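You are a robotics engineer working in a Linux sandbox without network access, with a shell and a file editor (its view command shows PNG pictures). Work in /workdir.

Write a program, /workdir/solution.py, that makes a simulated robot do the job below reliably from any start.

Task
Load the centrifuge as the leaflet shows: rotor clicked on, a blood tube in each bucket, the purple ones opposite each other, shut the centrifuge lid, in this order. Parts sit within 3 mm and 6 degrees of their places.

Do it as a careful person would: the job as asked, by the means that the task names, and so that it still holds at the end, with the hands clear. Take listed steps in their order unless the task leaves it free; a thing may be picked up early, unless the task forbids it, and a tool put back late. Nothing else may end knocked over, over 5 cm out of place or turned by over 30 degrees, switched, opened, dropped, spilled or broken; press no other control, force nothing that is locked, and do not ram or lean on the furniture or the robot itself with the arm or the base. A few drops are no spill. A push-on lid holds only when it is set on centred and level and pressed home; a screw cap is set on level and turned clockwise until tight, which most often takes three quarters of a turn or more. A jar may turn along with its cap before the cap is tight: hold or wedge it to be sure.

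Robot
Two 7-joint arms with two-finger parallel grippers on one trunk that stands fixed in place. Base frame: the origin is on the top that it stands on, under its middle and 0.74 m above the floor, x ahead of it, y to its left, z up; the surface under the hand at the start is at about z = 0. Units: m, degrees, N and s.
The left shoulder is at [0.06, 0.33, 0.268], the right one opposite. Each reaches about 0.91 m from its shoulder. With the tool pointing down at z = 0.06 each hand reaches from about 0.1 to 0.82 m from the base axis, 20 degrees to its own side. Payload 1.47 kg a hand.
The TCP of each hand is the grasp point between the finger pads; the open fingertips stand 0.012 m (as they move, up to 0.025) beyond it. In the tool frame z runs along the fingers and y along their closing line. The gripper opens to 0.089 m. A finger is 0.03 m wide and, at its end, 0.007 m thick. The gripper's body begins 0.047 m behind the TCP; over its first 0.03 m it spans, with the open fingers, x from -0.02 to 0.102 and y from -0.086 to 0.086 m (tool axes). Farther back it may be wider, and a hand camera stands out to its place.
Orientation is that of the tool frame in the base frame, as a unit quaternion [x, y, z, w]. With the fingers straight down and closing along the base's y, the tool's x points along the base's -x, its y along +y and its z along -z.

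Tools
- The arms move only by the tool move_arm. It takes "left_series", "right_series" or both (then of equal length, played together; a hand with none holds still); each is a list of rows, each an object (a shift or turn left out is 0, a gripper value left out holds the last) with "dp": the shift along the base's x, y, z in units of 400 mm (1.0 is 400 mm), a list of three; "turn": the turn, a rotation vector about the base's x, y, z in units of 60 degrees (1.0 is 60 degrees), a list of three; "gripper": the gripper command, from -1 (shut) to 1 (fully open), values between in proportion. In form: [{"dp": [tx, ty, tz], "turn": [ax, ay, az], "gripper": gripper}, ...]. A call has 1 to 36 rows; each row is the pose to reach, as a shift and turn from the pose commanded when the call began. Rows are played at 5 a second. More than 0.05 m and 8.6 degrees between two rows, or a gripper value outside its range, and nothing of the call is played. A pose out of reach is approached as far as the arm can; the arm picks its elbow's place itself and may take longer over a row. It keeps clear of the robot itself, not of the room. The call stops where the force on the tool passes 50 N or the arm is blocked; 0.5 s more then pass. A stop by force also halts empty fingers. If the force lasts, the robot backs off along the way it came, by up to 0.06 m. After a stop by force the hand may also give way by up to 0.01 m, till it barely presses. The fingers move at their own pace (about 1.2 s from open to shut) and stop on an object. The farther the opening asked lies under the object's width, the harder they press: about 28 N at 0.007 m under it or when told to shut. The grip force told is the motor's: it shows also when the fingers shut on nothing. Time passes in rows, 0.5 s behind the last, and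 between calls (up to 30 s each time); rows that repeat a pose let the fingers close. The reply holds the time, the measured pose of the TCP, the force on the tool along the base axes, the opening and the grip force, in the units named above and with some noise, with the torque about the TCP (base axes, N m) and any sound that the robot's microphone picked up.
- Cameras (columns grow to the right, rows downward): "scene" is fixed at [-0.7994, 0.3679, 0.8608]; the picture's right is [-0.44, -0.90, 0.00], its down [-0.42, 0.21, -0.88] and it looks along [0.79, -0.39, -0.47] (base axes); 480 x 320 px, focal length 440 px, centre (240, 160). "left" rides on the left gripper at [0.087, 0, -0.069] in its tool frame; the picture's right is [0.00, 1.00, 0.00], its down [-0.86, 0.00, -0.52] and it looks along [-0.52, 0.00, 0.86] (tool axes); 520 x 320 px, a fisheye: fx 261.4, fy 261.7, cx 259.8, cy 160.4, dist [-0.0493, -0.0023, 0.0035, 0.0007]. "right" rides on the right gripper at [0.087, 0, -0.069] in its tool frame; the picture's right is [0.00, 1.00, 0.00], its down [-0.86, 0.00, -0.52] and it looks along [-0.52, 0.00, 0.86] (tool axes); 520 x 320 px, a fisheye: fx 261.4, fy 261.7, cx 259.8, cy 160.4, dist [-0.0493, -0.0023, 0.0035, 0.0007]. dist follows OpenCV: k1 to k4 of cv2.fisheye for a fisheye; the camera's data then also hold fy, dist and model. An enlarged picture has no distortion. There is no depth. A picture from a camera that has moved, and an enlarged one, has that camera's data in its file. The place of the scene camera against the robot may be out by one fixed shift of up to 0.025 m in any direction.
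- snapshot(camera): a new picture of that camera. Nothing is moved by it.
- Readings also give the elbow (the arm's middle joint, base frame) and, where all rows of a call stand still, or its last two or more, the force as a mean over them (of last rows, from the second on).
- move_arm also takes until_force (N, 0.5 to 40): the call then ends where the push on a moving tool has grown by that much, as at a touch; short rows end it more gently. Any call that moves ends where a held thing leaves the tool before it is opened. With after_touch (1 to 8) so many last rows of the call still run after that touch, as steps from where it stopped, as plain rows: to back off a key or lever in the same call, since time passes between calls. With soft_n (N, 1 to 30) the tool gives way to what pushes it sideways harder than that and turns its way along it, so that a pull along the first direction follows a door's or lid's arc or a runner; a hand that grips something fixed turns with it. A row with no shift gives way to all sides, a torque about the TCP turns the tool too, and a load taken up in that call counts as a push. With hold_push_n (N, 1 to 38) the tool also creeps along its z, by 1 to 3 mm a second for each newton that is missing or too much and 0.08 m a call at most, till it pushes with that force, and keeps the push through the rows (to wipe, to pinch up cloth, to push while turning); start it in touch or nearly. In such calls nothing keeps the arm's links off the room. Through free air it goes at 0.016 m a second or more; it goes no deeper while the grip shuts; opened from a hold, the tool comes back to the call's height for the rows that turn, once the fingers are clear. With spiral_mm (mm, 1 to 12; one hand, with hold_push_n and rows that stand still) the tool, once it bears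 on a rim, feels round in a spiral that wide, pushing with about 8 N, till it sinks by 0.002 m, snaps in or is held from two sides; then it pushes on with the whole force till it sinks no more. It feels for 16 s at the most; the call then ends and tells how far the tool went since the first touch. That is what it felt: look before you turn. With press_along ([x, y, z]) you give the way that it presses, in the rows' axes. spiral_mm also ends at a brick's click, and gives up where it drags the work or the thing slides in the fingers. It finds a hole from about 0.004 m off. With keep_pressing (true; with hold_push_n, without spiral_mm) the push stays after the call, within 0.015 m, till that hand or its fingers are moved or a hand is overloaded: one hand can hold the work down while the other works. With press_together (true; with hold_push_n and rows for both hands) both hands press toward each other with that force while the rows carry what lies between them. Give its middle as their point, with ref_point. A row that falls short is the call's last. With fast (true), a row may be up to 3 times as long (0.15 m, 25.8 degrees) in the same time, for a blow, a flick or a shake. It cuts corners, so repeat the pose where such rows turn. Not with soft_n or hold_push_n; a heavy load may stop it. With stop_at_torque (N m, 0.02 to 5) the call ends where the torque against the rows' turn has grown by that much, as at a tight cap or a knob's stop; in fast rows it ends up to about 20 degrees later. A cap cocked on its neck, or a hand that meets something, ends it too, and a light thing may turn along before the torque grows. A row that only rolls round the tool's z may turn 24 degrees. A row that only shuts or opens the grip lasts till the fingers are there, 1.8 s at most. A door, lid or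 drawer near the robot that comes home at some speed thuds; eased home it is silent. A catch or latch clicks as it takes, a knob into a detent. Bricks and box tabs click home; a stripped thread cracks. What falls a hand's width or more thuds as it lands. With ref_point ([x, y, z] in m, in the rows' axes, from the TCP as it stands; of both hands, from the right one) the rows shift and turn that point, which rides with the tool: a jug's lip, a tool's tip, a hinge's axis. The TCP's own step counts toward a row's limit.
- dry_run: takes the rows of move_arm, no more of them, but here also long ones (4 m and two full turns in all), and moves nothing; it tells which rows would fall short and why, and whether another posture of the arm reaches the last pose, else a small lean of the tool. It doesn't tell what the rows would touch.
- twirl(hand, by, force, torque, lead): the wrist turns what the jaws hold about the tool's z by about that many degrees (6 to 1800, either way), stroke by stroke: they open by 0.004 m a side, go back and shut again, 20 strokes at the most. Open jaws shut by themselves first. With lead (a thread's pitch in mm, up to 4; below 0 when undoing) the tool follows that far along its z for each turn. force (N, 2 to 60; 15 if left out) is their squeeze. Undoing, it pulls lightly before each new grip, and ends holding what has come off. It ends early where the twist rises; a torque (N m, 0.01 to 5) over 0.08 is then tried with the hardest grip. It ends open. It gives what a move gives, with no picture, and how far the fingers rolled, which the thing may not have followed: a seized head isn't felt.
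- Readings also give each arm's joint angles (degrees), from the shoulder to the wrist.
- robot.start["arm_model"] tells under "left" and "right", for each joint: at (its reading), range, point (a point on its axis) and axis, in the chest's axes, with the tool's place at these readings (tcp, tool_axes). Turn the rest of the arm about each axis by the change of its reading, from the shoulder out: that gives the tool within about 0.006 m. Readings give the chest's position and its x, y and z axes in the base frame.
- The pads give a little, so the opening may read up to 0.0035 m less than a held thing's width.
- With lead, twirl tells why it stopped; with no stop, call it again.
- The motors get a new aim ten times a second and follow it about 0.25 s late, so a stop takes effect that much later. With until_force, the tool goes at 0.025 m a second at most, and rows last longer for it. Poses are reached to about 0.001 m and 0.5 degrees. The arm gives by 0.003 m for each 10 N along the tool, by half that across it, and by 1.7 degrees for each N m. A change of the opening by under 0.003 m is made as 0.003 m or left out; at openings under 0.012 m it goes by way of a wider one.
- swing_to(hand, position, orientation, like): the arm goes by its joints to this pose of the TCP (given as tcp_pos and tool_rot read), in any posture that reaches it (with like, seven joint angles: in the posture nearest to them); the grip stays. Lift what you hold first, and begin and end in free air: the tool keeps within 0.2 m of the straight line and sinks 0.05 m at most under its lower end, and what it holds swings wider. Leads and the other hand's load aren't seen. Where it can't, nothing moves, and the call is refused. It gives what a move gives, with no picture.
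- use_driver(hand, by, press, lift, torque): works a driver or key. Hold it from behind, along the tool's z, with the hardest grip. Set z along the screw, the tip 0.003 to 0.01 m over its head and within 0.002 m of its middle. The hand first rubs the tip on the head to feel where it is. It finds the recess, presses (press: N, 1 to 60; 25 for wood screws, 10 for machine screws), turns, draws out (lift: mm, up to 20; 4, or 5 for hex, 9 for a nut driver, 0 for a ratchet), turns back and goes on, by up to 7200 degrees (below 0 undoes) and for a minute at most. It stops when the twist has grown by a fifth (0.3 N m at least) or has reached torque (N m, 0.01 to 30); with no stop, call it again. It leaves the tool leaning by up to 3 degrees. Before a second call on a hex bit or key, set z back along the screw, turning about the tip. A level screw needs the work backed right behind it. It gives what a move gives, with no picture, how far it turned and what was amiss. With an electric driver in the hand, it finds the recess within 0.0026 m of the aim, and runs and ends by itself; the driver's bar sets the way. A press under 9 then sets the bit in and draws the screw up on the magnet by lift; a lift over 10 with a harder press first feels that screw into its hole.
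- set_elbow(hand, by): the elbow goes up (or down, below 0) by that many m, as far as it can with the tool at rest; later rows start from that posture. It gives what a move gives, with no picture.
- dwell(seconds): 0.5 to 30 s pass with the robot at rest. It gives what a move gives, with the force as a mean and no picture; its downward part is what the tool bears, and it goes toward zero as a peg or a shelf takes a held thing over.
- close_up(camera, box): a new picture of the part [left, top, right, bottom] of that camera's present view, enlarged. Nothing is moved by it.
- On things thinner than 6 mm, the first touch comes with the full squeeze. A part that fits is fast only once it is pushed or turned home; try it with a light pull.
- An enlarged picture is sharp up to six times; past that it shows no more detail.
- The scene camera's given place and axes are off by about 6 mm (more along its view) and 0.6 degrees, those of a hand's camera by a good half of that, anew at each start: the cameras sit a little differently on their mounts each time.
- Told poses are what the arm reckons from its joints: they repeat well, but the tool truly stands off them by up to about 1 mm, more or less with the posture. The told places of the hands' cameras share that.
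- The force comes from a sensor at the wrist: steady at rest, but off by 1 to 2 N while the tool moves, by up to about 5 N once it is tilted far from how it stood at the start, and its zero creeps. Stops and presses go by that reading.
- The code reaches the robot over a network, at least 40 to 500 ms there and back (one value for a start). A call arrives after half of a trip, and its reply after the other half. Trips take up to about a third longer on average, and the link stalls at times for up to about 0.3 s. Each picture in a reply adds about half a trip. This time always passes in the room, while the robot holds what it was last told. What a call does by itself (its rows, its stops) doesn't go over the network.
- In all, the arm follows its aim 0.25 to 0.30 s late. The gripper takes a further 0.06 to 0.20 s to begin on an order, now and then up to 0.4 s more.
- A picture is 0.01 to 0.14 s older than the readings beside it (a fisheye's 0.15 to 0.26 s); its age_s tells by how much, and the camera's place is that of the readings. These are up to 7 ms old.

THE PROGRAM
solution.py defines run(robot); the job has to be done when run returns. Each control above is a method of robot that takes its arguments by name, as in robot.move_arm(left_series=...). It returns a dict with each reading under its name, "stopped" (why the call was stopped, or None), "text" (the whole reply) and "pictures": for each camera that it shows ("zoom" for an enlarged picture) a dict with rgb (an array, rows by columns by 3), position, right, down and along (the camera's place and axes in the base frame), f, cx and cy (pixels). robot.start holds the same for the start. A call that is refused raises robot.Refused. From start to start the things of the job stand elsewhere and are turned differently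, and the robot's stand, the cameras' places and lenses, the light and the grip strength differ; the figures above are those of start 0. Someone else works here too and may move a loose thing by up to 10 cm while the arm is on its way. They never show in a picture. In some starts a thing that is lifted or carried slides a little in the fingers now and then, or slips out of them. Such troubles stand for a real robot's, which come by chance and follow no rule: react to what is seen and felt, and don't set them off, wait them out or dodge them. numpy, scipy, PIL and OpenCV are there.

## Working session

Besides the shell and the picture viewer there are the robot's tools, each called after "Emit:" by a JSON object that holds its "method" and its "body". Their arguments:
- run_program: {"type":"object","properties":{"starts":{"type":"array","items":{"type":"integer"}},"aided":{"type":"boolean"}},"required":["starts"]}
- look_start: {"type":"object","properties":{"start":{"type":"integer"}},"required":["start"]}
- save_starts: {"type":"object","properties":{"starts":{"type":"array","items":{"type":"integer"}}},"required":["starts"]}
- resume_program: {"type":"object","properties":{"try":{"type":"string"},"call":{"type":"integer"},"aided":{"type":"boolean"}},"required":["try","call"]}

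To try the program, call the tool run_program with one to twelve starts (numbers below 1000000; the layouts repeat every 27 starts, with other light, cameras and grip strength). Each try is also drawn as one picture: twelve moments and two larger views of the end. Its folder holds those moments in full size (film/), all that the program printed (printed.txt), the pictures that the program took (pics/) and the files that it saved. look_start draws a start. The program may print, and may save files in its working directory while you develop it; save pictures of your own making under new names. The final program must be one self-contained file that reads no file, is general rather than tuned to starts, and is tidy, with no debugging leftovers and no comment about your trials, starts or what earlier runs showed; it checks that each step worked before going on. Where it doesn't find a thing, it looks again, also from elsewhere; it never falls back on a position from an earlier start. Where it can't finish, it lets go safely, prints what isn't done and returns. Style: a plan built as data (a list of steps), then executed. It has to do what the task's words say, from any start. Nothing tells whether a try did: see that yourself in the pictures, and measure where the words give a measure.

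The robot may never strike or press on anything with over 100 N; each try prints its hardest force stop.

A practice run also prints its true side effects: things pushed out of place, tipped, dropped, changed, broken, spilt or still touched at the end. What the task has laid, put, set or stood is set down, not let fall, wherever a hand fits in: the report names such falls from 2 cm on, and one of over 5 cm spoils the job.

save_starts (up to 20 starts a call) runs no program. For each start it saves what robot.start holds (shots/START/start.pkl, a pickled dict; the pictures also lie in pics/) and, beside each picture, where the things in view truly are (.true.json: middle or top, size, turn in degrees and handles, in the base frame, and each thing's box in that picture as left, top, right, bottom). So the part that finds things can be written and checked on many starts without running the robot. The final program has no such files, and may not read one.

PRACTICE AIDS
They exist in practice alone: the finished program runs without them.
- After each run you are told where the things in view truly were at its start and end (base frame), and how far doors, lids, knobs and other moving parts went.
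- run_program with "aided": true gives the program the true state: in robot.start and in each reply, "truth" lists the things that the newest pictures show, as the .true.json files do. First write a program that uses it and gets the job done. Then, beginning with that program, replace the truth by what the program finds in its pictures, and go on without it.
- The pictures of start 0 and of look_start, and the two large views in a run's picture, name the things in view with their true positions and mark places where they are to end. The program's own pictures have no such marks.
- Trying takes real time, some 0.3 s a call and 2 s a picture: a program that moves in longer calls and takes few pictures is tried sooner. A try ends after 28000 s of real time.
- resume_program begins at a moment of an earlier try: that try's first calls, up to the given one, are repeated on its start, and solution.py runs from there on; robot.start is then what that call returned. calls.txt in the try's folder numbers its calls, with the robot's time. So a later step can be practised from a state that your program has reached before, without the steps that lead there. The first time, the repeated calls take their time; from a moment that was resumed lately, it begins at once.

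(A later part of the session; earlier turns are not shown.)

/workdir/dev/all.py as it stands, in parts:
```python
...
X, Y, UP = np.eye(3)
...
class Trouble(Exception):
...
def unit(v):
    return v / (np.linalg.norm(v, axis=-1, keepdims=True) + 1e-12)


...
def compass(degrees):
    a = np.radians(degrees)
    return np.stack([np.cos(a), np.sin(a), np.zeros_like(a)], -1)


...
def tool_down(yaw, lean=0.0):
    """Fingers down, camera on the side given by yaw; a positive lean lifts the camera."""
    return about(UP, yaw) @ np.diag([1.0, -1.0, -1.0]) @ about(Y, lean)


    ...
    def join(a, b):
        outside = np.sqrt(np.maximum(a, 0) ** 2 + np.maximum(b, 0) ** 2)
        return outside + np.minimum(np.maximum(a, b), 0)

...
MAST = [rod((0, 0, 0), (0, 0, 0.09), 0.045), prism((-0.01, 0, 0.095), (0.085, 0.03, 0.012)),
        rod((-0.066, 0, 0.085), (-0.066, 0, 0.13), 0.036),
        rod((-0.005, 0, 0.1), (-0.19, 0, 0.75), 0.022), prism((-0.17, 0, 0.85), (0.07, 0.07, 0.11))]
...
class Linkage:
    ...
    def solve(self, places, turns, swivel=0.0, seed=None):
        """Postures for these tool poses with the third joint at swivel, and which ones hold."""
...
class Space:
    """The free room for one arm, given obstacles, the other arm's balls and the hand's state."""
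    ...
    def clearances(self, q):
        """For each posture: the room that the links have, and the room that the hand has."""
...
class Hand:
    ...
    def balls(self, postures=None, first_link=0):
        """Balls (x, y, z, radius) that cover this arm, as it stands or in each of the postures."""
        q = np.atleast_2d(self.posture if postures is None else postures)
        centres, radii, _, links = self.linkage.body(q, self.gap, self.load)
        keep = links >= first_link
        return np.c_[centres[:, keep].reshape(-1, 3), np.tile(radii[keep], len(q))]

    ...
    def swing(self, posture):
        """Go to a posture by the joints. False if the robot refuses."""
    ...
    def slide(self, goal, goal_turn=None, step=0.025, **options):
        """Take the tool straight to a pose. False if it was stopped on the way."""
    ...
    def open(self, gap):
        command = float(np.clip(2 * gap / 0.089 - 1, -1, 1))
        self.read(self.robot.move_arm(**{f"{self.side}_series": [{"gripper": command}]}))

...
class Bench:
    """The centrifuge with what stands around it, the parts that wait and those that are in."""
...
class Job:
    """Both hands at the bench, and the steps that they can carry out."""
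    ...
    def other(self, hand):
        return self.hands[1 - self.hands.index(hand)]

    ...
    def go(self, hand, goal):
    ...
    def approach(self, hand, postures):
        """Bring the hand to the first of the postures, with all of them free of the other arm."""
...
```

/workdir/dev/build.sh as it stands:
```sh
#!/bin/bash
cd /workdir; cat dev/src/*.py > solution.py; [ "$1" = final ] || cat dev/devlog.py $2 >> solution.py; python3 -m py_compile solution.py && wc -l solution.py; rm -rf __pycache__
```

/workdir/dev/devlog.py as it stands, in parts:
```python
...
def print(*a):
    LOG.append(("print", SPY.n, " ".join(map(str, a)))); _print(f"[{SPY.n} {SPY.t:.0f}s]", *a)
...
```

```bash
cd /workdir; cat > dev/lg.py <<'E'
import sys,pickle,glob,numpy as np
from scipy.spatial.transform import Rotation as R
def load(run):
    d=glob.glob(f'/workdir/runs/{int(run):03d}_*')[0];return d,pickle.load(open(d+'/log.pkl','rb'))
def f(v,k=1,n=0): return '['+' '.join(f'{x*k:.{n}f}' for x in v)+']'
def show(run,a=0,b=10**9,brief=False):
    d,L=load(run)
    for e in L:
        if not a<=e[1]<=b: continue
        if e[0]=='call':
            _,n,name,kw,r,p=e
            if name in('close_up','snapshot'):
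                if not brief: print(n,name,kw['camera'])
                continue
            h=kw.get('hand') or [k[:-7] for k in kw if k.endswith('_series')][0]
            extra=[l for l in r['text'].split('\n') if not l.startswith(('t:','left_','right_','chest','left joints','right joints','stopped in row'))]
            if brief and not(r['stopped'] or extra): continue
            s=f"{n} {r['t']:.0f}s {h[0]} {name[:5]} {f(r[h+'_tcp_pos'],1000,1)} F{f(r[h+'_ft_force'],1,1)} g{r[h+'_finger_gap']*1000:.1f}"
            if name=='swing_to': s+=f" q{f(r[h+'_joint angles'])} dq{np.abs(np.array(r[h+'_joint angles'])-kw['like']).max():.0f}"
            else:
                rows=kw[h+'_series'];s+=f" {len(rows)}r "+(f(rows[-1]['dp'],400) if 'dp' in rows[-1] else '')+' '.join(f'{k}={v}' for k,v in kw.items() if not k.endswith('series'))
            if r['stopped']: s+=' STOP '+(r['stopped'][:18] if 'as was asked' in r['stopped'] else r['stopped'][:150])
            print(s,' | '.join(extra)[:260])
        elif e[0]=='fit_part':
            x=e[2];print('   fit',x['guess']['kind'],x['free'],f(x['seen']['top'],1000,1),'d',f(x['seen']['top']-x['guess']['top'],1000,1),f"tilt {np.degrees(np.arccos(min(1,x['seen']['axes'][:,2]@x['guess']['axes'][:,2]))):.1f} share {x['share']:.2f}")
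        elif e[0]=='fit_centrifuge': print('   cal',f(e[2][0][:3],1000,1),f(e[2][0][3:],57.3,2),f(e[2][1],1000,1),round(e[2][2],2),round(e[2][3],2))
        elif e[0]=='waiting': print('   waiting',' '.join(f"{p['kind'][:2]}{f(p['top'][:2],1000)}{p['score']:.1f}" for p in e[2]))
        elif e[0]=='chosen': print('   chosen',e[2]['kind'],f(e[2]['top'][:2],1000),e[3],round(e[4],1),'lean',round(np.degrees(np.arcsin(e[5][2,0]))))
        elif e[0]=='enter':
            if e[2] in('search','shut_lid','set_down'): print('  >',e[2])
        elif e[0]=='refused': print(e[1],'REFUSED',e[2],f(e[3].get('like',[])),e[4][:300])
        else: print('  ##',e[2][:200])
if __name__=='__main__':
    a=[x for x in sys.argv[1:] if x!='-b'];show(a[0],*map(int,a[1:]),brief='-b' in sys.argv)
E
python3 dev/lg.py 8
```

```text
1 2s l swing [266.2 255.0 716.6] F[-0.2 0.6 -0.3] g88.8 q[48 -18 -18 43 1 128 -127] dq1 
2 5s r swing [362.9 -188.1 217.5] F[-0.2 0.3 0.2] g88.8 q[25 -36 0 154 0 50 -135] dq0 
3 close_up right
4 8s r swing [362.8 -187.6 218.2] F[-0.2 0.3 -0.1] g88.8 q[25 -36 -0 154 0 50 -45] dq0 
5 close_up right
6 11s r swing [362.7 -188.0 217.5] F[0.3 0.5 0.0] g88.8 q[24 -36 1 154 1 50 44] dq1 
7 close_up right
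8 14s r swing [363.0 -187.9 217.5] F[-0.1 0.3 0.1] g88.8 q[24 -36 2 154 1 50 134] dq2 
9 close_up right
   cal [3.1 1.3 1.2] [0.25 0.60 -0.59] [385.6 -180.9 0.0] -43.15 0.8
10 18s r swing [391.1 -474.4 475.4] F[-0.3 0.2 0.0] g88.8 q[3 -35 -23 111 0 82 134] dq0 
11 20s r swing [52.4 -640.4 621.6] F[0.5 -0.1 -0.3] g88.8 q[-20 -34 -47 69 2 114 133] dq2 
12 22s l swing [406.6 2.4 556.6] F[-0.2 0.5 0.0] g88.8 q[52 -1 -6 68 -4 96 -131] dq3 
13 23s l swing [365.6 -174.6 268.3] F[-0.1 0.2 0.0] g88.8 q[58 15 5 94 -11 63 -134] dq5 
14 25s l swing [365.6 -174.2 217.7] F[-0.2 0.3 -0.1] g88.8 q[57 17 5 99 -12 56 -134] dq5 
15 close_up left
16 28s l swing [366.0 -174.3 217.8] F[-0.1 0.4 0.1] g88.8 q[61 17 0 99 -10 55 -45] dq0 
17 close_up left
18 31s l swing [365.5 -174.1 217.9] F[-0.2 0.6 0.0] g88.8 q[61 17 1 100 -10 55 45] dq1 
19 close_up left
20 34s l swing [365.7 -174.3 217.8] F[-0.3 0.5 0.0] g88.8 q[62 17 -1 100 -10 55 135] dq1 
21 close_up left
   cal [-2.2 1.6 -2.2] [0.02 -0.16 -0.16] [386.3 -180.3 0.0] -43.31 0.77
   waiting ro[476 -419]0.5 bu[208 -292]1.0 bu[357 50]1.0 bu[350 132]0.9 bu[229 -71]0.4 re[271 -55]0.5 re[228 46]0.4 re[234 -22]0.3 pu[303 -18]0.6 pu[265 15]0.5
   waiting ro[476 -420]0.6 bu[206 -292]1.0 bu[357 50]1.0 bu[350 132]1.0 bu[229 -71]0.4 re[271 -55]0.5 re[228 46]0.5 re[234 -22]0.6 pu[303 -18]0.6 pu[265 15]0.6 bu[131 87]1.0 bu[303 -65]0.5 bu[325 -42]0.4 bu[167 -127]0.3 re[193 9]0.5
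  > search
22 37s l swing [167.4 -166.8 531.6] F[-0.2 0.4 -0.4] g88.8 q[69 -4 10 79 -4 82 135] dq7 
23 39s l swing [-0.4 76.1 732.9] F[0.3 0.0 0.2] g88.8 q[86 -26 9 60 3 108 133] dq5 
24 41s r swing [279.2 -511.1 500.2] F[0.1 0.2 0.2] g88.8 q[-6 -35 -23 100 -4 106 136] dq1 
25 43s r swing [299.5 -330.6 330.5] F[-0.1 0.5 0.4] g88.8 q[10 -38 0 132 -10 97 140] dq0 
26 snapshot right
   waiting ro[478 -423]0.6 bu[208 -294]1.0 bu[357 50]1.0 bu[350 132]1.0 bu[229 -71]0.4 re[271 -55]0.5 re[228 46]0.5 re[234 -22]0.6 pu[303 -18]0.6 pu[265 15]0.6 bu[132 85]1.0 bu[303 -65]0.5 bu[325 -42]0.4 re[192 6]0.5 bu[-0 -150]1.1 bu[74 39]0.3 bu[24 -173]0.3 bu[140 53]0.3
  > search
27 46s r swing [163.0 55.9 330.5] F[-0.1 0.2 -0.1] g88.8 q[77 -7 4 106 -10 91 137] dq4 
28 snapshot right
   waiting ro[478 -423]0.6 bu[208 -294]1.0 bu[357 50]1.0 bu[352 136]1.0 re[271 -54]0.6 re[228 47]0.6 re[233 -21]0.6 pu[300 -17]0.6 pu[263 14]0.6 bu[135 87]1.0 bu[303 -65]0.2 re[197 10]0.5 bu[5 -150]1.1 bu[65 76]1.0 bu[168 -51]0.8 bu[134 -19]0.7 bu[201 -85]0.6 bu[101 -52]0.4 bu[135 -85]0.4 bu[28 -131]0.4 bu[161 -2]0.4 bu[204 -41]0.4 bu[169 -117]0.3
   chosen rotor [478 -423] right 0.7 lean 0
29 49s r move_ [163.3 55.7 330.6] F[-0.2 -0.1 -0.2] g54.0 1r  
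30 51s r swing [381.1 -126.0 330.3] F[-0.2 0.2 0.2] g54.0 q[31 -19 2 120 0 80 136] dq2 
31 53s r swing [478.0 -423.4 134.7] F[0.4 0.2 0.1] g54.0 q[-8 -0 -5 134 0 46 137] dq5 
32 close_up right
   fit rotor 2 [481.0 -423.2 56.0] d [0.1 3.3 0.0] tilt 0.0 share 0.70
   fit rotor 3 [481.0 -423.3 56.0] d [-0.0 -0.1 0.0] tilt 0.0 share 0.74
33 55s r move_ [480.9 -422.6 135.2] F[0.1 0.2 0.4] g54.0 1r [3 -0 -0] 
34 59s r move_ [480.7 -423.4 57.2] F[0.1 0.0 0.2] g54.0 16r [0 0 -77]until_force=6 
35 61s r move_ [480.8 -423.3 57.5] F[0.1 0.0 0.3] g27.7 1r  
36 63s r move_ [480.5 -423.1 167.8] F[0.1 0.1 -1.2] g27.7 7r [0 0 110] 
37 65s r swing [438.1 -287.3 329.9] F[0.4 0.3 -1.6] g27.7 q[6 -19 1 119 0 80 145] dq1 
38 67s r swing [385.3 -181.7 219.4] F[0.7 0.7 -1.6] g27.7 q[24 -21 0 139 0 62 145] dq1 
39 close_up right
   fit rotor 5 [386.5 -179.4 215.9] d [1.3 1.9 -1.7] tilt 5.4 share 0.69
40 68s r move_ [384.2 -184.1 171.2] F[-0.3 -0.1 -1.3] g27.7 2r [-1 -2 -49] 
41 71s r move_ [384.2 -183.1 142.6] F[0.2 1.7 -1.5] g27.7 10r [0 0 -37]until_force=4 STOP stopped in row 10  
42 76s r move_ [384.8 -181.5 137.2] F[2.4 4.3 -2.9] g27.7 23r [0 0 -18]until_force=30 STOP stopped in row 23  heard: snap
43 78s r move_ [384.9 -181.5 137.2] F[-0.3 0.7 0.2] g27.7 1r [1 2 -1] 
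44 79s r move_ [384.9 -181.4 137.2] F[-0.9 0.1 -0.7] g27.7 8r [0 0 8]until_force=5 STOP stopped in row 5 ( 
45 80s r move_ [384.9 -181.4 137.2] F[-3.0 1.0 0.6] g27.7 1r [0 0 -0] 
46 82s r move_ [385.8 -181.8 137.4] F[-0.5 0.2 0.1] g47.6 1r  
47 83s r move_ [386.0 -183.1 215.2] F[0.0 0.2 -0.1] g47.6 4r [1 -0 78] 
48 close_up right
   fit rotor 4 [385.4 -180.7 137.1] d [-0.2 0.2 1.1] tilt 0.0 share 0.75
   chosen bucket [208 -294] left 3.3 lean 0
49 87s l move_ [-1.0 77.4 732.6] F[0.3 0.2 0.2] g52.9 1r  
50 90s r swing [510.7 -478.9 284.5] F[0.1 0.2 0.1] g47.6 q[-8 -8 -12 119 3 60 141] dq0 
51 91s r swing [343.5 -836.7 341.5] F[-0.3 0.3 0.2] g47.6 q[-37 8 -25 94 2 63 140] dq2 
52 93s r swing [-38.4 -987.0 408.8] F[-0.4 0.8 0.3] g47.6 q[-67 24 -38 70 2 66 140] dq2 
53 94s r swing [-394.0 -886.1 479.7] F[-0.5 0.3 0.3] g47.6 q[-97 41 -51 45 2 69 140] dq3 
54 97s l swing [95.6 -179.6 558.0] F[0.4 0.3 0.3] g52.9 q[81 5 4 61 2 95 45] dq0 
55 REFUSED swing_to [77 36 0 62 -0 82 -43] it found no way there; nothing moved
56 98s l swing [179.2 -166.8 429.7] F[0.3 -0.1 0.2] g52.9 q[76 12 1 69 -0 100 45] dq1 
57 REFUSED swing_to [77 39 0 78 -0 64 -43] it found no way there; nothing moved
  ## hang a bucket in ring 1: no free way for the left arm
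   chosen bucket [208 -294] left 3.3 lean 0
58 102s l move_ [178.2 -166.8 430.0] F[-0.1 0.2 0.4] g52.9 1r  
59 REFUSED swing_to [60 39 29 62 -18 83 -32] it found no way there; nothing moved
60 105s l swing [177.6 -167.4 480.7] F[0.1 0.1 0.5] g52.9 q[74 19 5 49 -2 112 -32] dq4 
61 REFUSED swing_to [57 42 29 77 -21 66 -32] it found no way there; nothing moved
  ## hang a bucket in ring 1: no free way for the left arm
   chosen bucket [208 -294] left 3.2 lean 0
62 109s l move_ [177.5 -167.2 480.7] F[-0.1 0.1 0.3] g52.9 1r  
63 110s r swing [-632.6 -617.6 533.3] F[-0.6 0.1 0.1] g47.6 q[-125 41 -53 46 2 54 139] dq2 
64 REFUSED swing_to [95 40 -29 72 19 73 -54] it found no way there; nothing moved
65 114s l swing [261.3 -298.8 263.7] F[0.3 -0.5 0.4] g52.9 q[72 36 -13 66 31 78 -77] dq4 
66 REFUSED swing_to [96 42 -29 77 21 66 -54] it found no way there; nothing moved
  ## hang a bucket in ring 1: no free way for the left arm
   chosen bucket [208 -294] left 3.6 lean 8
67 118s l move_ [261.3 -298.8 263.9] F[0.2 -0.5 0.6] g52.9 1r  
68 REFUSED swing_to [74 34 0 86 8 56 -66] it found no way there; nothing moved
  ## hang a bucket in ring 1: no free way for the left arm
  ## Not done: hang a bucket in ring 1; hang a bucket in ring 2; hang a bucket in ring 3; hang a bucket in ring 4; hang a bucket in ring 5; hang a bucket in ring 6; put a red tube in bucket 2; put a red tu
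```

```bash
cd /workdir; cat > dev/p1.py <<'E'
def _run(robot):
    job=Job(robot);job.bench=Bench(np.array([0.385,-0.18,0]),-45.);L,R=job.hands
    def dry(h,poses,tag):
        place,turn=h.aim
        rows=[{"dp":((p-place)/0.4).tolist(),"turn":(Rotation.from_matrix(r@turn.T).as_rotvec(degrees=True)/60).tolist()} for p,r in poses]
        try: t=robot.dry_run(**{h.side+'_series':rows})['text']
        except robot.Refused as e: t='REF '+str(e)
        print(tag,t[:420].replace('\n',' | '))
    def at(h,p,turn,sw=0):
        q,ok=h.linkage.solve(np.array([p],float),turn[None],sw);job.approach(h,q);return q[0]
    for h in job.hands:h.open(0.053)
    job.go(R,np.radians([-60,-10,0,60,0,110,0.]))
    col=np.array([0.06,-0.33,0]);u=unit(np.array([0.149,0.038,0]))
    for yaw in (14,104,-76):
        for z in (0.2,):
            T=tool_down(yaw);at(L,col+0.26*u+0.3*UP,T)
            dry(L,[(col+r*u+z*UP,T) for r in np.arange(0.26,0.085,-0.005)],f'L to R col yaw {yaw} z {z} (0.26 -5mm)')
            dry(L,[(col+r*u+0.072*UP,T) for r in np.arange(0.26,0.085,-0.005)],f'L to R col yaw {yaw} z .072')
    T=tool_down(0);at(L,[0.25,0.05,0.25],T)
    dry(L,[(np.array([r,0.0,0.072]),T) for r in np.arange(0.22,0.045,-0.005)],'L to mast yaw 0 (0.22 -5mm)')
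    job.go(L,np.radians([0,-10,0,60,0,110,0.]))
    u=compass(np.float64(60))
    for lean,yaw in ((0,60),(0,150),(-30,60),(30,-120+20)):
        T=tool_down(yaw,lean);at(R,col+0.3*u+0.22*UP,T)
        dry(R,[(col+r*u+0.072*UP,T) for r in np.arange(0.24,0.065,-0.005)],f'R own col yaw {yaw} lean {lean} (0.24 -5mm)')
E
dev/build.sh dev dev/p1.py
```

```text
1621 solution.py
```

Emit:
{"method": "run_program", "body": {"starts": [0], "aided": true}}

```text
start 0: the program ran to its end; ended at 53 s after 29 calls; force stops 0; side effects: none; picture: runs/009_start0/film.png
truly, at the start (base frame, m): bucket middle [0.063, 0.078, 0.032], turned 139.0 degrees; bucket middle [0.136, 0.089, 0.032], turned -120.0 degrees; bucket middle [0.209, -0.292, 0.032], turned -17.0 degrees; bucket middle [0.002, -0.148, 0.032], turned -55.0 degrees; bucket middle [0.353, 0.135, 0.032], turned -111.0 degrees; bucket middle [0.359, 0.05, 0.032], turned -50.0 degrees; blood tube middle [0.265, 0.015, 0.048], turned -101.0 degrees; blood tube middle [0.196, 0.011, 0.048], turned -76.0 degrees; blood tube middle [0.272, -0.054, 0.048], turned -51.0 degrees; blood tube middle [0.303, -0.018, 0.048], turned -26.0 degrees; blood tube middle [0.234, -0.022, 0.048], turned -1.0 degrees; blood tube middle [0.228, 0.047, 0.048], turned 24.0 degrees; rotor middle [0.48, -0.423, 0.028], turned -73.0 degrees; centrifuge lid middle [0.493, -0.073, 0.246], turned to 100.0 degrees (shut 0.0, open 100.0)
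truly, at the end (base frame, m): bucket middle [0.063, 0.078, 0.032], turned 139.0 degrees; bucket middle [0.136, 0.089, 0.032], turned -120.0 degrees; bucket middle [0.209, -0.292, 0.032], turned -17.0 degrees; bucket middle [0.002, -0.148, 0.032], turned -55.0 degrees; bucket middle [0.353, 0.135, 0.032], turned -111.0 degrees; bucket middle [0.359, 0.05, 0.032], turned -50.0 degrees; blood tube middle [0.265, 0.015, 0.048], turned -101.0 degrees; blood tube middle [0.196, 0.011, 0.048], turned -76.0 degrees; blood tube middle [0.272, -0.054, 0.048], turned -51.0 degrees; blood tube middle [0.303, -0.018, 0.048], turned -26.0 degrees; blood tube middle [0.234, -0.022, 0.048], turned -1.0 degrees; blood tube middle [0.228, 0.047, 0.048], turned 24.0 degrees; rotor middle [0.48, -0.423, 0.028], turned -73.0 degrees; centrifuge lid middle [0.493, -0.073, 0.246], turned to 100.0 degrees (shut 0.0, open 100.0); bucket rack middle [0.148, -0.071, 0.02], turned -45.0 degrees; tube rack middle [0.25, -0.003, 0.023], turned -41.0 degrees
truly, parts that move: centrifuge lid turns from 0 (shut) to 100 (open) degrees: 100 at the start, 100 to 100 on the way, 100 at the end
 33, 34, 35 (row 28: the arm would meet the other arm; short by 0.003 m and 0.0 degrees; no clear posture reaches the last pose from here)
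[10 20s] L to R col yaw 104 z 0.2 (0.26 -5mm) left hand would fall short: row 22, 23, 24, 25, 26, 27, 28, 29, 30, 31, 32, 33, 34, 35 (row 22: the arm would meet the other arm; short by 0.005 m and 0.0 degrees; no clear posture reaches the last pose from here)
[11 20s] L to R col yaw 104 z .072 left hand would fall short: row 25, 26, 27, 28, 29, 30, 31, 32, 33, 34, 35 (row 25: the arm would meet the robot's body; short by 0.007 m and 0.0 degrees; no clear posture reaches the last pose from here)
[13 25s] L to R col yaw -76 z 0.2 (0.26 -5mm) left hand would fall short: row 22, 23, 24, 25, 26, 27, 28, 29, 30, 31, 32, 33, 34, 35 (row 22: the arm would meet the other arm; short by 0.004 m and 0.0 degrees; no clear posture reaches the last pose from here)
[14 25s] L to R col yaw -76 z .072 left hand would fall short: row 25, 26, 27, 28, 29, 30, 31, 32, 33, 34, 35 (row 25: the arm would meet the robot's body; short by 0.007 m and 0.0 degrees; no clear posture reaches the last pose from here)
[16 28s] L to mast yaw 0 (0.22 -5mm) left hand would fall short: row 34, 35 (row 34: the arm would meet the robot's body; short by 0.006 m and 0.0 degrees; no clear posture reaches the last pose from here; it does with the tool turned by [0.0, 15.0, 0.0] degrees about the base axes)
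[23 42s] R own col yaw 60 lean 0 (0.24 -5mm) right hand would fall short: row 19, 20, 21, 22, 23, 24, 25, 26, 27, 28, 29, 30, 31, 32, 33, 34, 35 (row 19: joint 2, 4 at its end (1 is at the shoulder); short by 0.007 m and 0.0 degrees; no clear posture reaches the last pose from here)
[25 45s] R own col yaw 150 lean 0 (0.24 -5mm) right hand would fall short: row 19, 20, 21, 22, 23, 24, 25, 26, 27, 28, 29, 30, 31, 32, 33, 34, 35 (row 19: joint 2, 4 at its end (1 is at the shoulder); short by 0.007 m and 0.0 degrees; no clear posture reaches the last pose from here)
[27 48s] R own col yaw 60 lean -30 (0.24 -5mm) right hand would fall short: row 30, 31, 32, 33, 34, 35 (row 30: the arm would meet the robot's body; short by 0.004 m and 0.0 degrees; no clear posture reaches the last pose from here)
[29 52s] R own col yaw -100 lean 30 (0.24 -5mm) right hand would fall short: row 26, 27, 28, 29, 30, 31, 32, 33, 34, 35 (row 26: the arm would meet the robot's body; short by 0.007 m and 0.0 degrees; no clear posture reaches the last pose from here)
[29 52s] real 75s cpu 1s
```

```bash
cd /workdir; head -4 runs/009_start0/printed.txt | cut -c1-330; python3 dev/lg.py 9 | grep -v dry | head -20 | cut -c1-200
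```

```text
[7 16s] L to R col yaw 14 z 0.2 (0.26 -5mm) left hand would fall short: row 25, 26, 27, 28, 29, 30, 31, 32, 33, 34, 35 (row 25: the arm would meet the other arm; short by 0.005 m and 0.0 degrees; no clear posture reaches the last pose from here)
[8 16s] L to R col yaw 14 z .072 left hand would fall short: row 28, 29, 30, 31, 32, 33, 34, 35 (row 28: the arm would meet the other arm; short by 0.003 m and 0.0 degrees; no clear posture reaches the last pose from here)
[10 20s] L to R col yaw 104 z 0.2 (0.26 -5mm) left hand would fall short: row 22, 23, 24, 25, 26, 27, 28, 29, 30, 31, 32, 33, 34, 35 (row 22: the arm would meet the other arm; short by 0.005 m and 0.0 degrees; no clear posture reaches the last pose from here)
[11 20s] L to R col yaw 104 z .072 left hand would fall short: row 25, 26, 27, 28, 29, 30, 31, 32, 33, 34, 35 (row 25: the arm would meet the robot's body; short by 0.007 m and 0.0 degrees; no clear posture reaches the last pose from here)
1 2s l move_ [319.5 -23.3 507.6] F[0.0 0.0 0.0] g52.9 1r  
2 3s r move_ [273.3 -280.5 539.9] F[0.2 0.0 0.2] g52.9 1r  
3 7s r swing [244.7 -650.2 639.3] F[0.4 0.5 -0.5] g52.9 q[-57 -10 -2 60 -1 110 0] dq3 
4 10s r swing [141.4 -928.5 526.3] F[0.3 0.2 -0.1] g52.9 q[-88 14 7 60 0 80 -0] dq3 
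5 11s r swing [-181.9 -1054.7 359.4] F[0.0 0.4 -0.1] g52.9 q[-123 38 19 59 2 51 -1] dq2 
6 16s l swing [311.9 -265.1 299.7] F[0.1 -0.1 -0.3] g52.9 q[67 41 -1 47 1 92 81] dq1 Traceback (most recent call last):
  File "/workdir/dev/lg.py", line 34, in <module>
    a=[x for x in sys.argv[1:] if x!='-b'];show(a[0],*map(int,a[1:]),brief='-b' in sys.argv)
                                           ~~~~^^^^^^^^^^^^^^^^^^^^^^^^^^^^^^^^^^^^^^^^^^^^^
  File "/workdir/dev/lg.py", line 18, in show
    s=f"{n} {r['t']:.0f}s {h[0]} {name[:5]} {f(r[h+'_tcp_pos'],1000,1)} F{f(r[h+'_ft_force'],1,1)} g{r[h+'_finger_gap']*1000:.1f}"
             ~^^^^^
KeyError: 't'
```

```bash
cd /workdir; sed -i "s/if name in('close_up','snapshot'):/if name in('close_up','snapshot','dry_run'):/; s/print(n,name,kw\['camera'\])/print(n,name,kw.get('camera'))/" dev/lg.py; cat > dev/p1.py <<'E'
def _run(robot):
    job=Job(robot);job.bench=Bench(np.array([0.385,-0.18,0]),-45.);L,R=job.hands
    def ik(h,p,turn,sw=0): return h.linkage.solve(np.array([p],float),turn[None],sw)[0][0]
    def rob(h,q): return Space(h.linkage,MAST,job.other(h).balls(),h.gap).clearances(q)[0].round(3)
    def probe(h,pts,T,tag):
        job.go(h,ik(h,pts[0],T));last=None
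        for p in pts[1:]:
            q=ik(h,p,T)
            if not h.swing(q): break
            last=q
        h.barred.clear();print(tag,'ok',h.place,rob(h,h.posture),'refused',p.round(3),rob(h,q))
        h.slide(p);print('   slide',h.place,h.stopped,rob(h,h.posture))
        print('   back by swing',h.swing(ik(h,pts[0],T)));h.barred.clear();h.slide(pts[0])
    for h in job.hands:h.open(0.053)
    job.go(R,np.radians([-120,10,0,60,0,110,0.]))
    col=np.array([0.06,-0.33,0]);u=compass(np.float64(55))
    for yaw in (55,145):
        probe(L,[col+r*u+0.17*UP for r in (0.26,0.22,0.2,0.19,0.18,0.17,0.16,0.15,0.14)],tool_down(yaw),f'L other {yaw}')
    probe(L,[np.array([r,0,0.17]) for r in (0.2,0.14,0.12,0.1,0.09,0.08,0.07,0.06,0.05)],tool_down(0),'L mast')
    job.go(L,np.radians([0,-10,0,60,0,110,0.]))
    for lean,yaw in ((-30,55),(0,145)):
        probe(R,[col+r*u+0.17*UP for r in (0.26,0.2,0.18,0.16,0.15,0.14,0.13,0.12,0.11,0.1,0.09,0.08)],tool_down(yaw,lean),f'R own {yaw} {lean}')
E
dev/build.sh dev dev/p1.py
```

```text
1618 solution.py
```

Emit:
{"method": "run_program", "body": {"starts": [0], "aided": true}}

```text
start 0: the program ran to its end; ended at 112 s after 74 calls; force stops 0; side effects: none; picture: runs/010_start0/film.png
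truly, at the start (base frame, m): bucket middle [0.063, 0.078, 0.032], turned 139.0 degrees; bucket middle [0.136, 0.089, 0.032], turned -120.0 degrees; bucket middle [0.209, -0.292, 0.032], turned -17.0 degrees; bucket middle [0.002, -0.148, 0.032], turned -55.0 degrees; bucket middle [0.353, 0.135, 0.032], turned -111.0 degrees; bucket middle [0.359, 0.05, 0.032], turned -50.0 degrees; blood tube middle [0.265, 0.015, 0.048], turned -101.0 degrees; blood tube middle [0.196, 0.011, 0.048], turned -76.0 degrees; blood tube middle [0.272, -0.054, 0.048], turned -51.0 degrees; blood tube middle [0.303, -0.018, 0.048], turned -26.0 degrees; blood tube middle [0.234, -0.022, 0.048], turned -1.0 degrees; blood tube middle [0.228, 0.047, 0.048], turned 24.0 degrees; rotor middle [0.48, -0.423, 0.028], turned -73.0 degrees; centrifuge lid middle [0.493, -0.073, 0.246], turned to 100.0 degrees (shut 0.0, open 100.0)
truly, at the end (base frame, m): bucket middle [0.063, 0.078, 0.032], turned 139.0 degrees; bucket middle [0.136, 0.089, 0.032], turned -120.0 degrees; bucket middle [0.209, -0.292, 0.032], turned -17.0 degrees; bucket middle [0.002, -0.148, 0.032], turned -55.0 degrees; bucket middle [0.353, 0.135, 0.032], turned -111.0 degrees; bucket middle [0.359, 0.05, 0.032], turned -50.0 degrees; blood tube middle [0.265, 0.015, 0.048], turned -101.0 degrees; blood tube middle [0.196, 0.011, 0.048], turned -76.0 degrees; blood tube middle [0.272, -0.054, 0.048], turned -51.0 degrees; blood tube middle [0.303, -0.018, 0.048], turned -26.0 degrees; blood tube middle [0.234, -0.022, 0.048], turned -1.0 degrees; blood tube middle [0.228, 0.047, 0.048], turned 24.0 degrees; rotor middle [0.48, -0.423, 0.028], turned -73.0 degrees; centrifuge lid middle [0.493, -0.073, 0.246],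 turned to 100.0 degrees (shut 0.0, open 100.0); bucket rack middle [0.148, -0.071, 0.02], turned -45.0 degrees; tube rack middle [0.25, -0.003, 0.023], turned -41.0 degrees
truly, parts that move: centrifuge lid turns from 0 (shut) to 100 (open) degrees: 100 at the start, 100 to 100 on the way, 100 at the end
[14 26s] L other 55 ok [ 0.1403 -0.2156  0.1706] [0.064 0.056] refused [ 0.14  -0.215  0.17 ] [0.064 0.056]
[15 27s]    slide [ 0.1403 -0.2152  0.1702] None [0.064 0.056]
[16 28s]    back by swing True
[27 45s] L other 145 ok [ 0.1402 -0.2152  0.1704] [0.064 0.013] refused [ 0.14  -0.215  0.17 ] [0.064 0.014]
[28 46s]    slide [ 0.1402 -0.2149  0.1703] None [0.064 0.014]
[29 48s]    back by swing True
[39 63s] L mast ok [0.0501 0.0002 0.1697] [0.053 0.037] refused [0.05 0.   0.17] [0.054 0.037]
[40 64s]    slide [0.0503 0.0003 0.1697] None [0.053 0.037]
[41 65s]    back by swing True
[60 93s] R own 55 -30 ok [ 0.1125 -0.2557  0.17  ] [0.033 0.16 ] refused [ 0.106 -0.264  0.17 ] [0.024 0.162]
[61 94s]    slide [ 0.1103 -0.2584  0.1699] None [0.03 0.16]
[62 96s]    back by swing True
[71 107s] R own 145 0 ok [ 0.1405 -0.2155  0.1702] [0.021 0.15 ] refused [ 0.135 -0.224  0.17 ] [0.012 0.153]
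[72 108s]    slide [ 0.1402 -0.2166  0.1701] None [0.021 0.15 ]
[73 111s]    back by swing True
[74 112s] real 132s cpu 1s
```

```bash
cd /workdir; cat runs/010_start0/printed.txt | cut -c1-250
```

```text
[14 26s] L other 55 ok [ 0.1403 -0.2156  0.1706] [0.064 0.056] refused [ 0.14  -0.215  0.17 ] [0.064 0.056]
[15 27s]    slide [ 0.1403 -0.2152  0.1702] None [0.064 0.056]
[16 28s]    back by swing True
[27 45s] L other 145 ok [ 0.1402 -0.2152  0.1704] [0.064 0.013] refused [ 0.14  -0.215  0.17 ] [0.064 0.014]
[28 46s]    slide [ 0.1402 -0.2149  0.1703] None [0.064 0.014]
[29 48s]    back by swing True
[39 63s] L mast ok [0.0501 0.0002 0.1697] [0.053 0.037] refused [0.05 0.   0.17] [0.054 0.037]
[40 64s]    slide [0.0503 0.0003 0.1697] None [0.053 0.037]
[41 65s]    back by swing True
[60 93s] R own 55 -30 ok [ 0.1125 -0.2557  0.17  ] [0.033 0.16 ] refused [ 0.106 -0.264  0.17 ] [0.024 0.162]
[61 94s]    slide [ 0.1103 -0.2584  0.1699] None [0.03 0.16]
[62 96s]    back by swing True
[71 107s] R own 145 0 ok [ 0.1405 -0.2155  0.1702] [0.021 0.15 ] refused [ 0.135 -0.224  0.17 ] [0.012 0.153]
[72 108s]    slide [ 0.1402 -0.2166  0.1701] None [0.021 0.15 ]
[73 111s]    back by swing True
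[74 112s] real 132s cpu 1s
```

```bash
cd /workdir && ls -la dev dev/src runs && wc -l dev/src/*.py && cat dev/build.sh && cat dev/src/1_base.py
```

```text
dev:
total 200
drwxr-xr-x 3 agent agent  4096 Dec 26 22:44 .
drwxr-xr-x 8 agent agent  4096 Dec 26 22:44 ..
-rw-r--r-- 1 agent agent 75938 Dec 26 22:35 all.py
-rw-r--r-- 1 agent agent  2111 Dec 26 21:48 am.py
-rwxr-xr-x 1 agent agent   189 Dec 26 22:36 build.sh
-rw-r--r-- 1 agent agent  2387 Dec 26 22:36 devlog.py
-rw-r--r-- 1 agent agent  1199 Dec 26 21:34 e1.py
-rw-r--r-- 1 agent agent  1558 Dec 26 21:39 e2.py
-rw-r--r-- 1 agent agent  2808 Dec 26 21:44 e3.py
-rw-r--r-- 1 agent agent  1145 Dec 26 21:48 e4.py
-rw-r--r-- 1 agent agent  1437 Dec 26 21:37 k0.py
-rw-r--r-- 1 agent agent  2570 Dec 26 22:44 lg.py
-rw-r--r-- 1 agent agent   247 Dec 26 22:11 lib.py
-rw-r--r-- 1 agent agent  2919 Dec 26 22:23 mock.py
-rw-r--r-- 1 agent agent   616 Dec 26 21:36 mont.py
-rw-r--r-- 1 agent agent  2884 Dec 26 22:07 ov.py
-rw-r--r-- 1 agent agent  1364 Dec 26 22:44 p1.py
-rw-r--r-- 1 agent agent  1627 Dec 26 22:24 plot.py
drwxr-xr-x 2 agent agent  4096 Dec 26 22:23 src
-rw-r--r-- 1 agent agent   805 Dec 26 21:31 sum.py
-rw-r--r-- 1 agent agent   920 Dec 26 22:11 t1.py
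-rw-r--r-- 1 agent agent  2614 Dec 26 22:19 t2.py
-rw-r--r-- 1 agent agent   805 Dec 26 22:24 t3.py
-rw-r--r-- 1 agent agent   667 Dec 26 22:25 t4.py
-rw-r--r-- 1 agent agent   490 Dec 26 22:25 t5.py
-rw-r--r-- 1 agent agent   886 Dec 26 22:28 t6.py
-rw-r--r-- 1 agent agent  1277 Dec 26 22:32 t7.py
-rw-r--r-- 1 agent agent   945 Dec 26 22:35 t8.py
-rw-r--r-- 1 agent agent  4228 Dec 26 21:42 vis.py
-rw-r--r-- 1 agent agent  5167 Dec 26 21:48 xlib.py

dev/src:
total 100
drwxr-xr-x 2 agent agent  4096 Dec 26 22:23 .
drwxr-xr-x 3 agent agent  4096 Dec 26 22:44 ..
-rw-r--r-- 1 agent agent  5497 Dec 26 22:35 1_base.py
-rw-r--r-- 1 agent agent 13064 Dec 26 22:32 2_arm.py
-rw-r--r-- 1 agent agent 19106 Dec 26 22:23 3_see.py
-rw-r--r-- 1 agent agent  5025 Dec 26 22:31 4_hand.py
-rw-r--r-- 1 agent agent  5263 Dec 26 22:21 5_bench.py
-rw-r--r-- 1 agent agent  6766 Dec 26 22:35 6_ways.py
-rw-r--r-- 1 agent agent 21217 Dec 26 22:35 7_job.py

runs:
total 40
drwxr-xr-x 10 agent agent 4096 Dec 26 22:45 .
drwxr-xr-x  8 agent agent 4096 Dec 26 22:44 ..
drwxr-xr-x  4 agent agent 4096 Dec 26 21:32 003_start0
drwxr-xr-x  4 agent agent 4096 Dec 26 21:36 004_start0
drwxr-xr-x  4 agent agent 4096 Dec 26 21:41 005_start0
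drwxr-xr-x  4 agent agent 4096 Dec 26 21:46 006_start0
drwxr-xr-x  4 agent agent 4096 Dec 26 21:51 007_start0
drwxr-xr-x  4 agent agent 4096 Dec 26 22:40 008_start0
drwxr-xr-x  4 agent agent 4096 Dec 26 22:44 009_start0
drwxr-xr-x  4 agent agent 4096 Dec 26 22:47 010_start0
  151 dev/src/1_base.py
  234 dev/src/2_arm.py
  374 dev/src/3_see.py
   97 dev/src/4_hand.py
  107 dev/src/5_bench.py
  143 dev/src/6_ways.py
  443 dev/src/7_job.py
 1549 total
#!/bin/bash
cd /workdir; cat dev/src/*.py > solution.py; [ "$1" = final ] || cat dev/devlog.py $2 >> solution.py; python3 -m py_compile solution.py && wc -l solution.py; rm -rf __pycache__
"""Load the centrifuge: rotor, six buckets, six blood tubes (purple opposite purple), lid.

Lengths are in metres. The hand cameras find everything; a small model of the arms and of
the bench picks the postures and the ways between them. The plan is at the end of the file.
"""
import heapq
from dataclasses import dataclass, replace
from functools import cached_property

import cv2
import numpy as np
from scipy import ndimage
from scipy.optimize import least_squares
from scipy.spatial.distance import cdist
from scipy.spatial.transform import Rotation, Slerp

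X, Y, UP = np.eye(3)

# ---------------------------------------------------------------- sizes of the parts
# The centrifuge's frame lies on the bench under the spindle: x along the hinge, y toward it.
RIM_Z, RIM_RADIUS, BOWL_FLOOR_Z = 0.120, 0.105, 0.036
HOUSING_SIDE, HOUSING_FRONT, HOUSING_BACK = 0.120, -0.145, 0.125
CONE = ((0.080, 0.020), (0.036, 0.030))          # height and radius of its top and foot
HINGE = np.array([0.0, 0.118, 0.128])
LID_OPEN, LID_RADIUS = 100.0, 0.113
TAB_REACH, TAB_WIDTH, TAB_TOP_Z = 0.243, 0.055, 0.136
RING_PITCH, RING_OUTER, RING_INNER, RING_DEPTH = 0.048, 0.0155, 0.011, 0.036
ROTOR_RADIUS = RING_PITCH + RING_OUTER
WALL_BEHIND, WALL_BESIDE = 0.43, 0.81            # the arms stay on this side of the walls


@dataclass(frozen=True)
class Kind:
    """A sort of part. Depths count down from the middle of its top."""
    name: str
    tint: str            # the picture channel in which it stands out
    outline: tuple       # (depth, radius) pairs of each convex piece that has this tint
    length: float
    width: float         # where it is gripped
    grip_depth: float    # how far down the fingertips may reach
    rest_z: float        # height of its top where it waits
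    seat_z: float        # height of its top in the centrifuge
    entry_z: float       # height at which its foot meets its seat


def tube_kind(colour):
    cap = (((0.0, 0.0072), (0.001, 0.008), (0.019, 0.008)),)
    return Kind(f"{colour} tube", colour, cap, 0.083, 0.016, 0.017, 0.089, 0.149, 0.118)


ROTOR = Kind("rotor", "blue", (((0.0, 0.0125), (0.0015, 0.014), (0.025, 0.014)),),
             0.056, 0.028, 0.022, 0.056, 0.136, 0.100)
BUCKET = Kind("bucket", "dark", (((0.0, 0.0135), (0.018, 0.0135)),
                                 ((0.018, 0.0105), (0.060, 0.0105), (0.064, 0.008))),
              0.064, 0.027, 0.016, 0.064, 0.118, 0.100)
TUBES = RED, PURPLE = tube_kind("red"), tube_kind("purple")
STOCK = {ROTOR: 1, BUCKET: 6, RED: 4, PURPLE: 2}


@dataclass(eq=False)
class Part:
    """A part's pose: the middle of its top, and axes whose z runs from its foot to its top."""
    kind: Kind
    top: np.ndarray
    axes: np.ndarray
    score: float = 0.0       # how clearly it was seen
    doubt: float = 0.0       # how far off its place may be

    def at(self, depth):
        return self.top - depth * self.axes[:, 2]

    def carried(self, shift, turn):
        return replace(self, top=shift + turn @ self.top, axes=turn @ self.axes)

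    @property
    def upright(self):
        return self.axes[2, 2] > 0.9


class Trouble(Exception):
    """A move or a step did not work out."""


# ---------------------------------------------------------------- geometry
def unit(v):
    return v / (np.linalg.norm(v, axis=-1, keepdims=True) + 1e-12)


def about(axis, degrees):
    return Rotation.from_rotvec(np.radians(degrees) * np.asarray(axis)).as_matrix()


def heading(v):
    return float(np.degrees(np.arctan2(v[1], v[0])))


def compass(degrees):
    a = np.radians(degrees)
    return np.stack([np.cos(a), np.sin(a), np.zeros_like(a)], -1)


def wrap(angle, period=360.0):
    return (angle + period / 2) % period - period / 2


def level(point, z):
    return np.array([point[0], point[1], z])


def apart(a, b):
    return float(np.hypot(a[0] - b[0], a[1] - b[1]))


def tool_down(yaw, lean=0.0):
    """Fingers down, camera on the side given by yaw; a positive lean lifts the camera."""
    return about(UP, yaw) @ np.diag([1.0, -1.0, -1.0]) @ about(Y, lean)


def fingertip(gap):
    """How far the fingertips stand beyond the TCP at this opening."""
    return float(np.interp(gap, [0.0, 0.03, 0.055, 0.089], [0.025, 0.0235, 0.0205, 0.012]))


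def prism(centre, half, corner=0.0, axes=np.eye(3), hole=-1.0):
    """An obstacle: a box with round upright corners, perhaps with a round hole through it."""
    return np.r_[centre, half, corner, hole, np.asarray(axes).ravel()]


def rod(a, b, radius):
    a, b = np.asarray(a, float), np.asarray(b, float)
    axes = Rotation.align_vectors([unit(b - a)], [UP])[0].as_matrix()
    return prism((a + b) / 2, (radius, radius, np.linalg.norm(b - a) / 2), radius, axes)


def distance_to(prisms, points):
    """Signed distance from each point to the nearest of the prisms."""
    prisms = np.asarray(prisms, np.float32)
    axes = prisms[:, 8:].reshape(-1, 3, 3)
    flat = points.reshape(-1, 3).astype(np.float32)
    x, y, z = (flat @ axes[:, :, i].T - (prisms[:, :3] * axes[:, :, i]).sum(1) for i in range(3))
    corner = prisms[:, 6]
    dx, dy = np.abs(x) - prisms[:, 3] + corner, np.abs(y) - prisms[:, 4] + corner

    def join(a, b):
        outside = np.sqrt(np.maximum(a, 0) ** 2 + np.maximum(b, 0) ** 2)
        return outside + np.minimum(np.maximum(a, b), 0)

    side = np.maximum(join(dx, dy) - corner, prisms[:, 7] - np.sqrt(x * x + y * y))
    return join(side, np.abs(z) - prisms[:, 5]).min(1).reshape(points.shape[:-1])
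```

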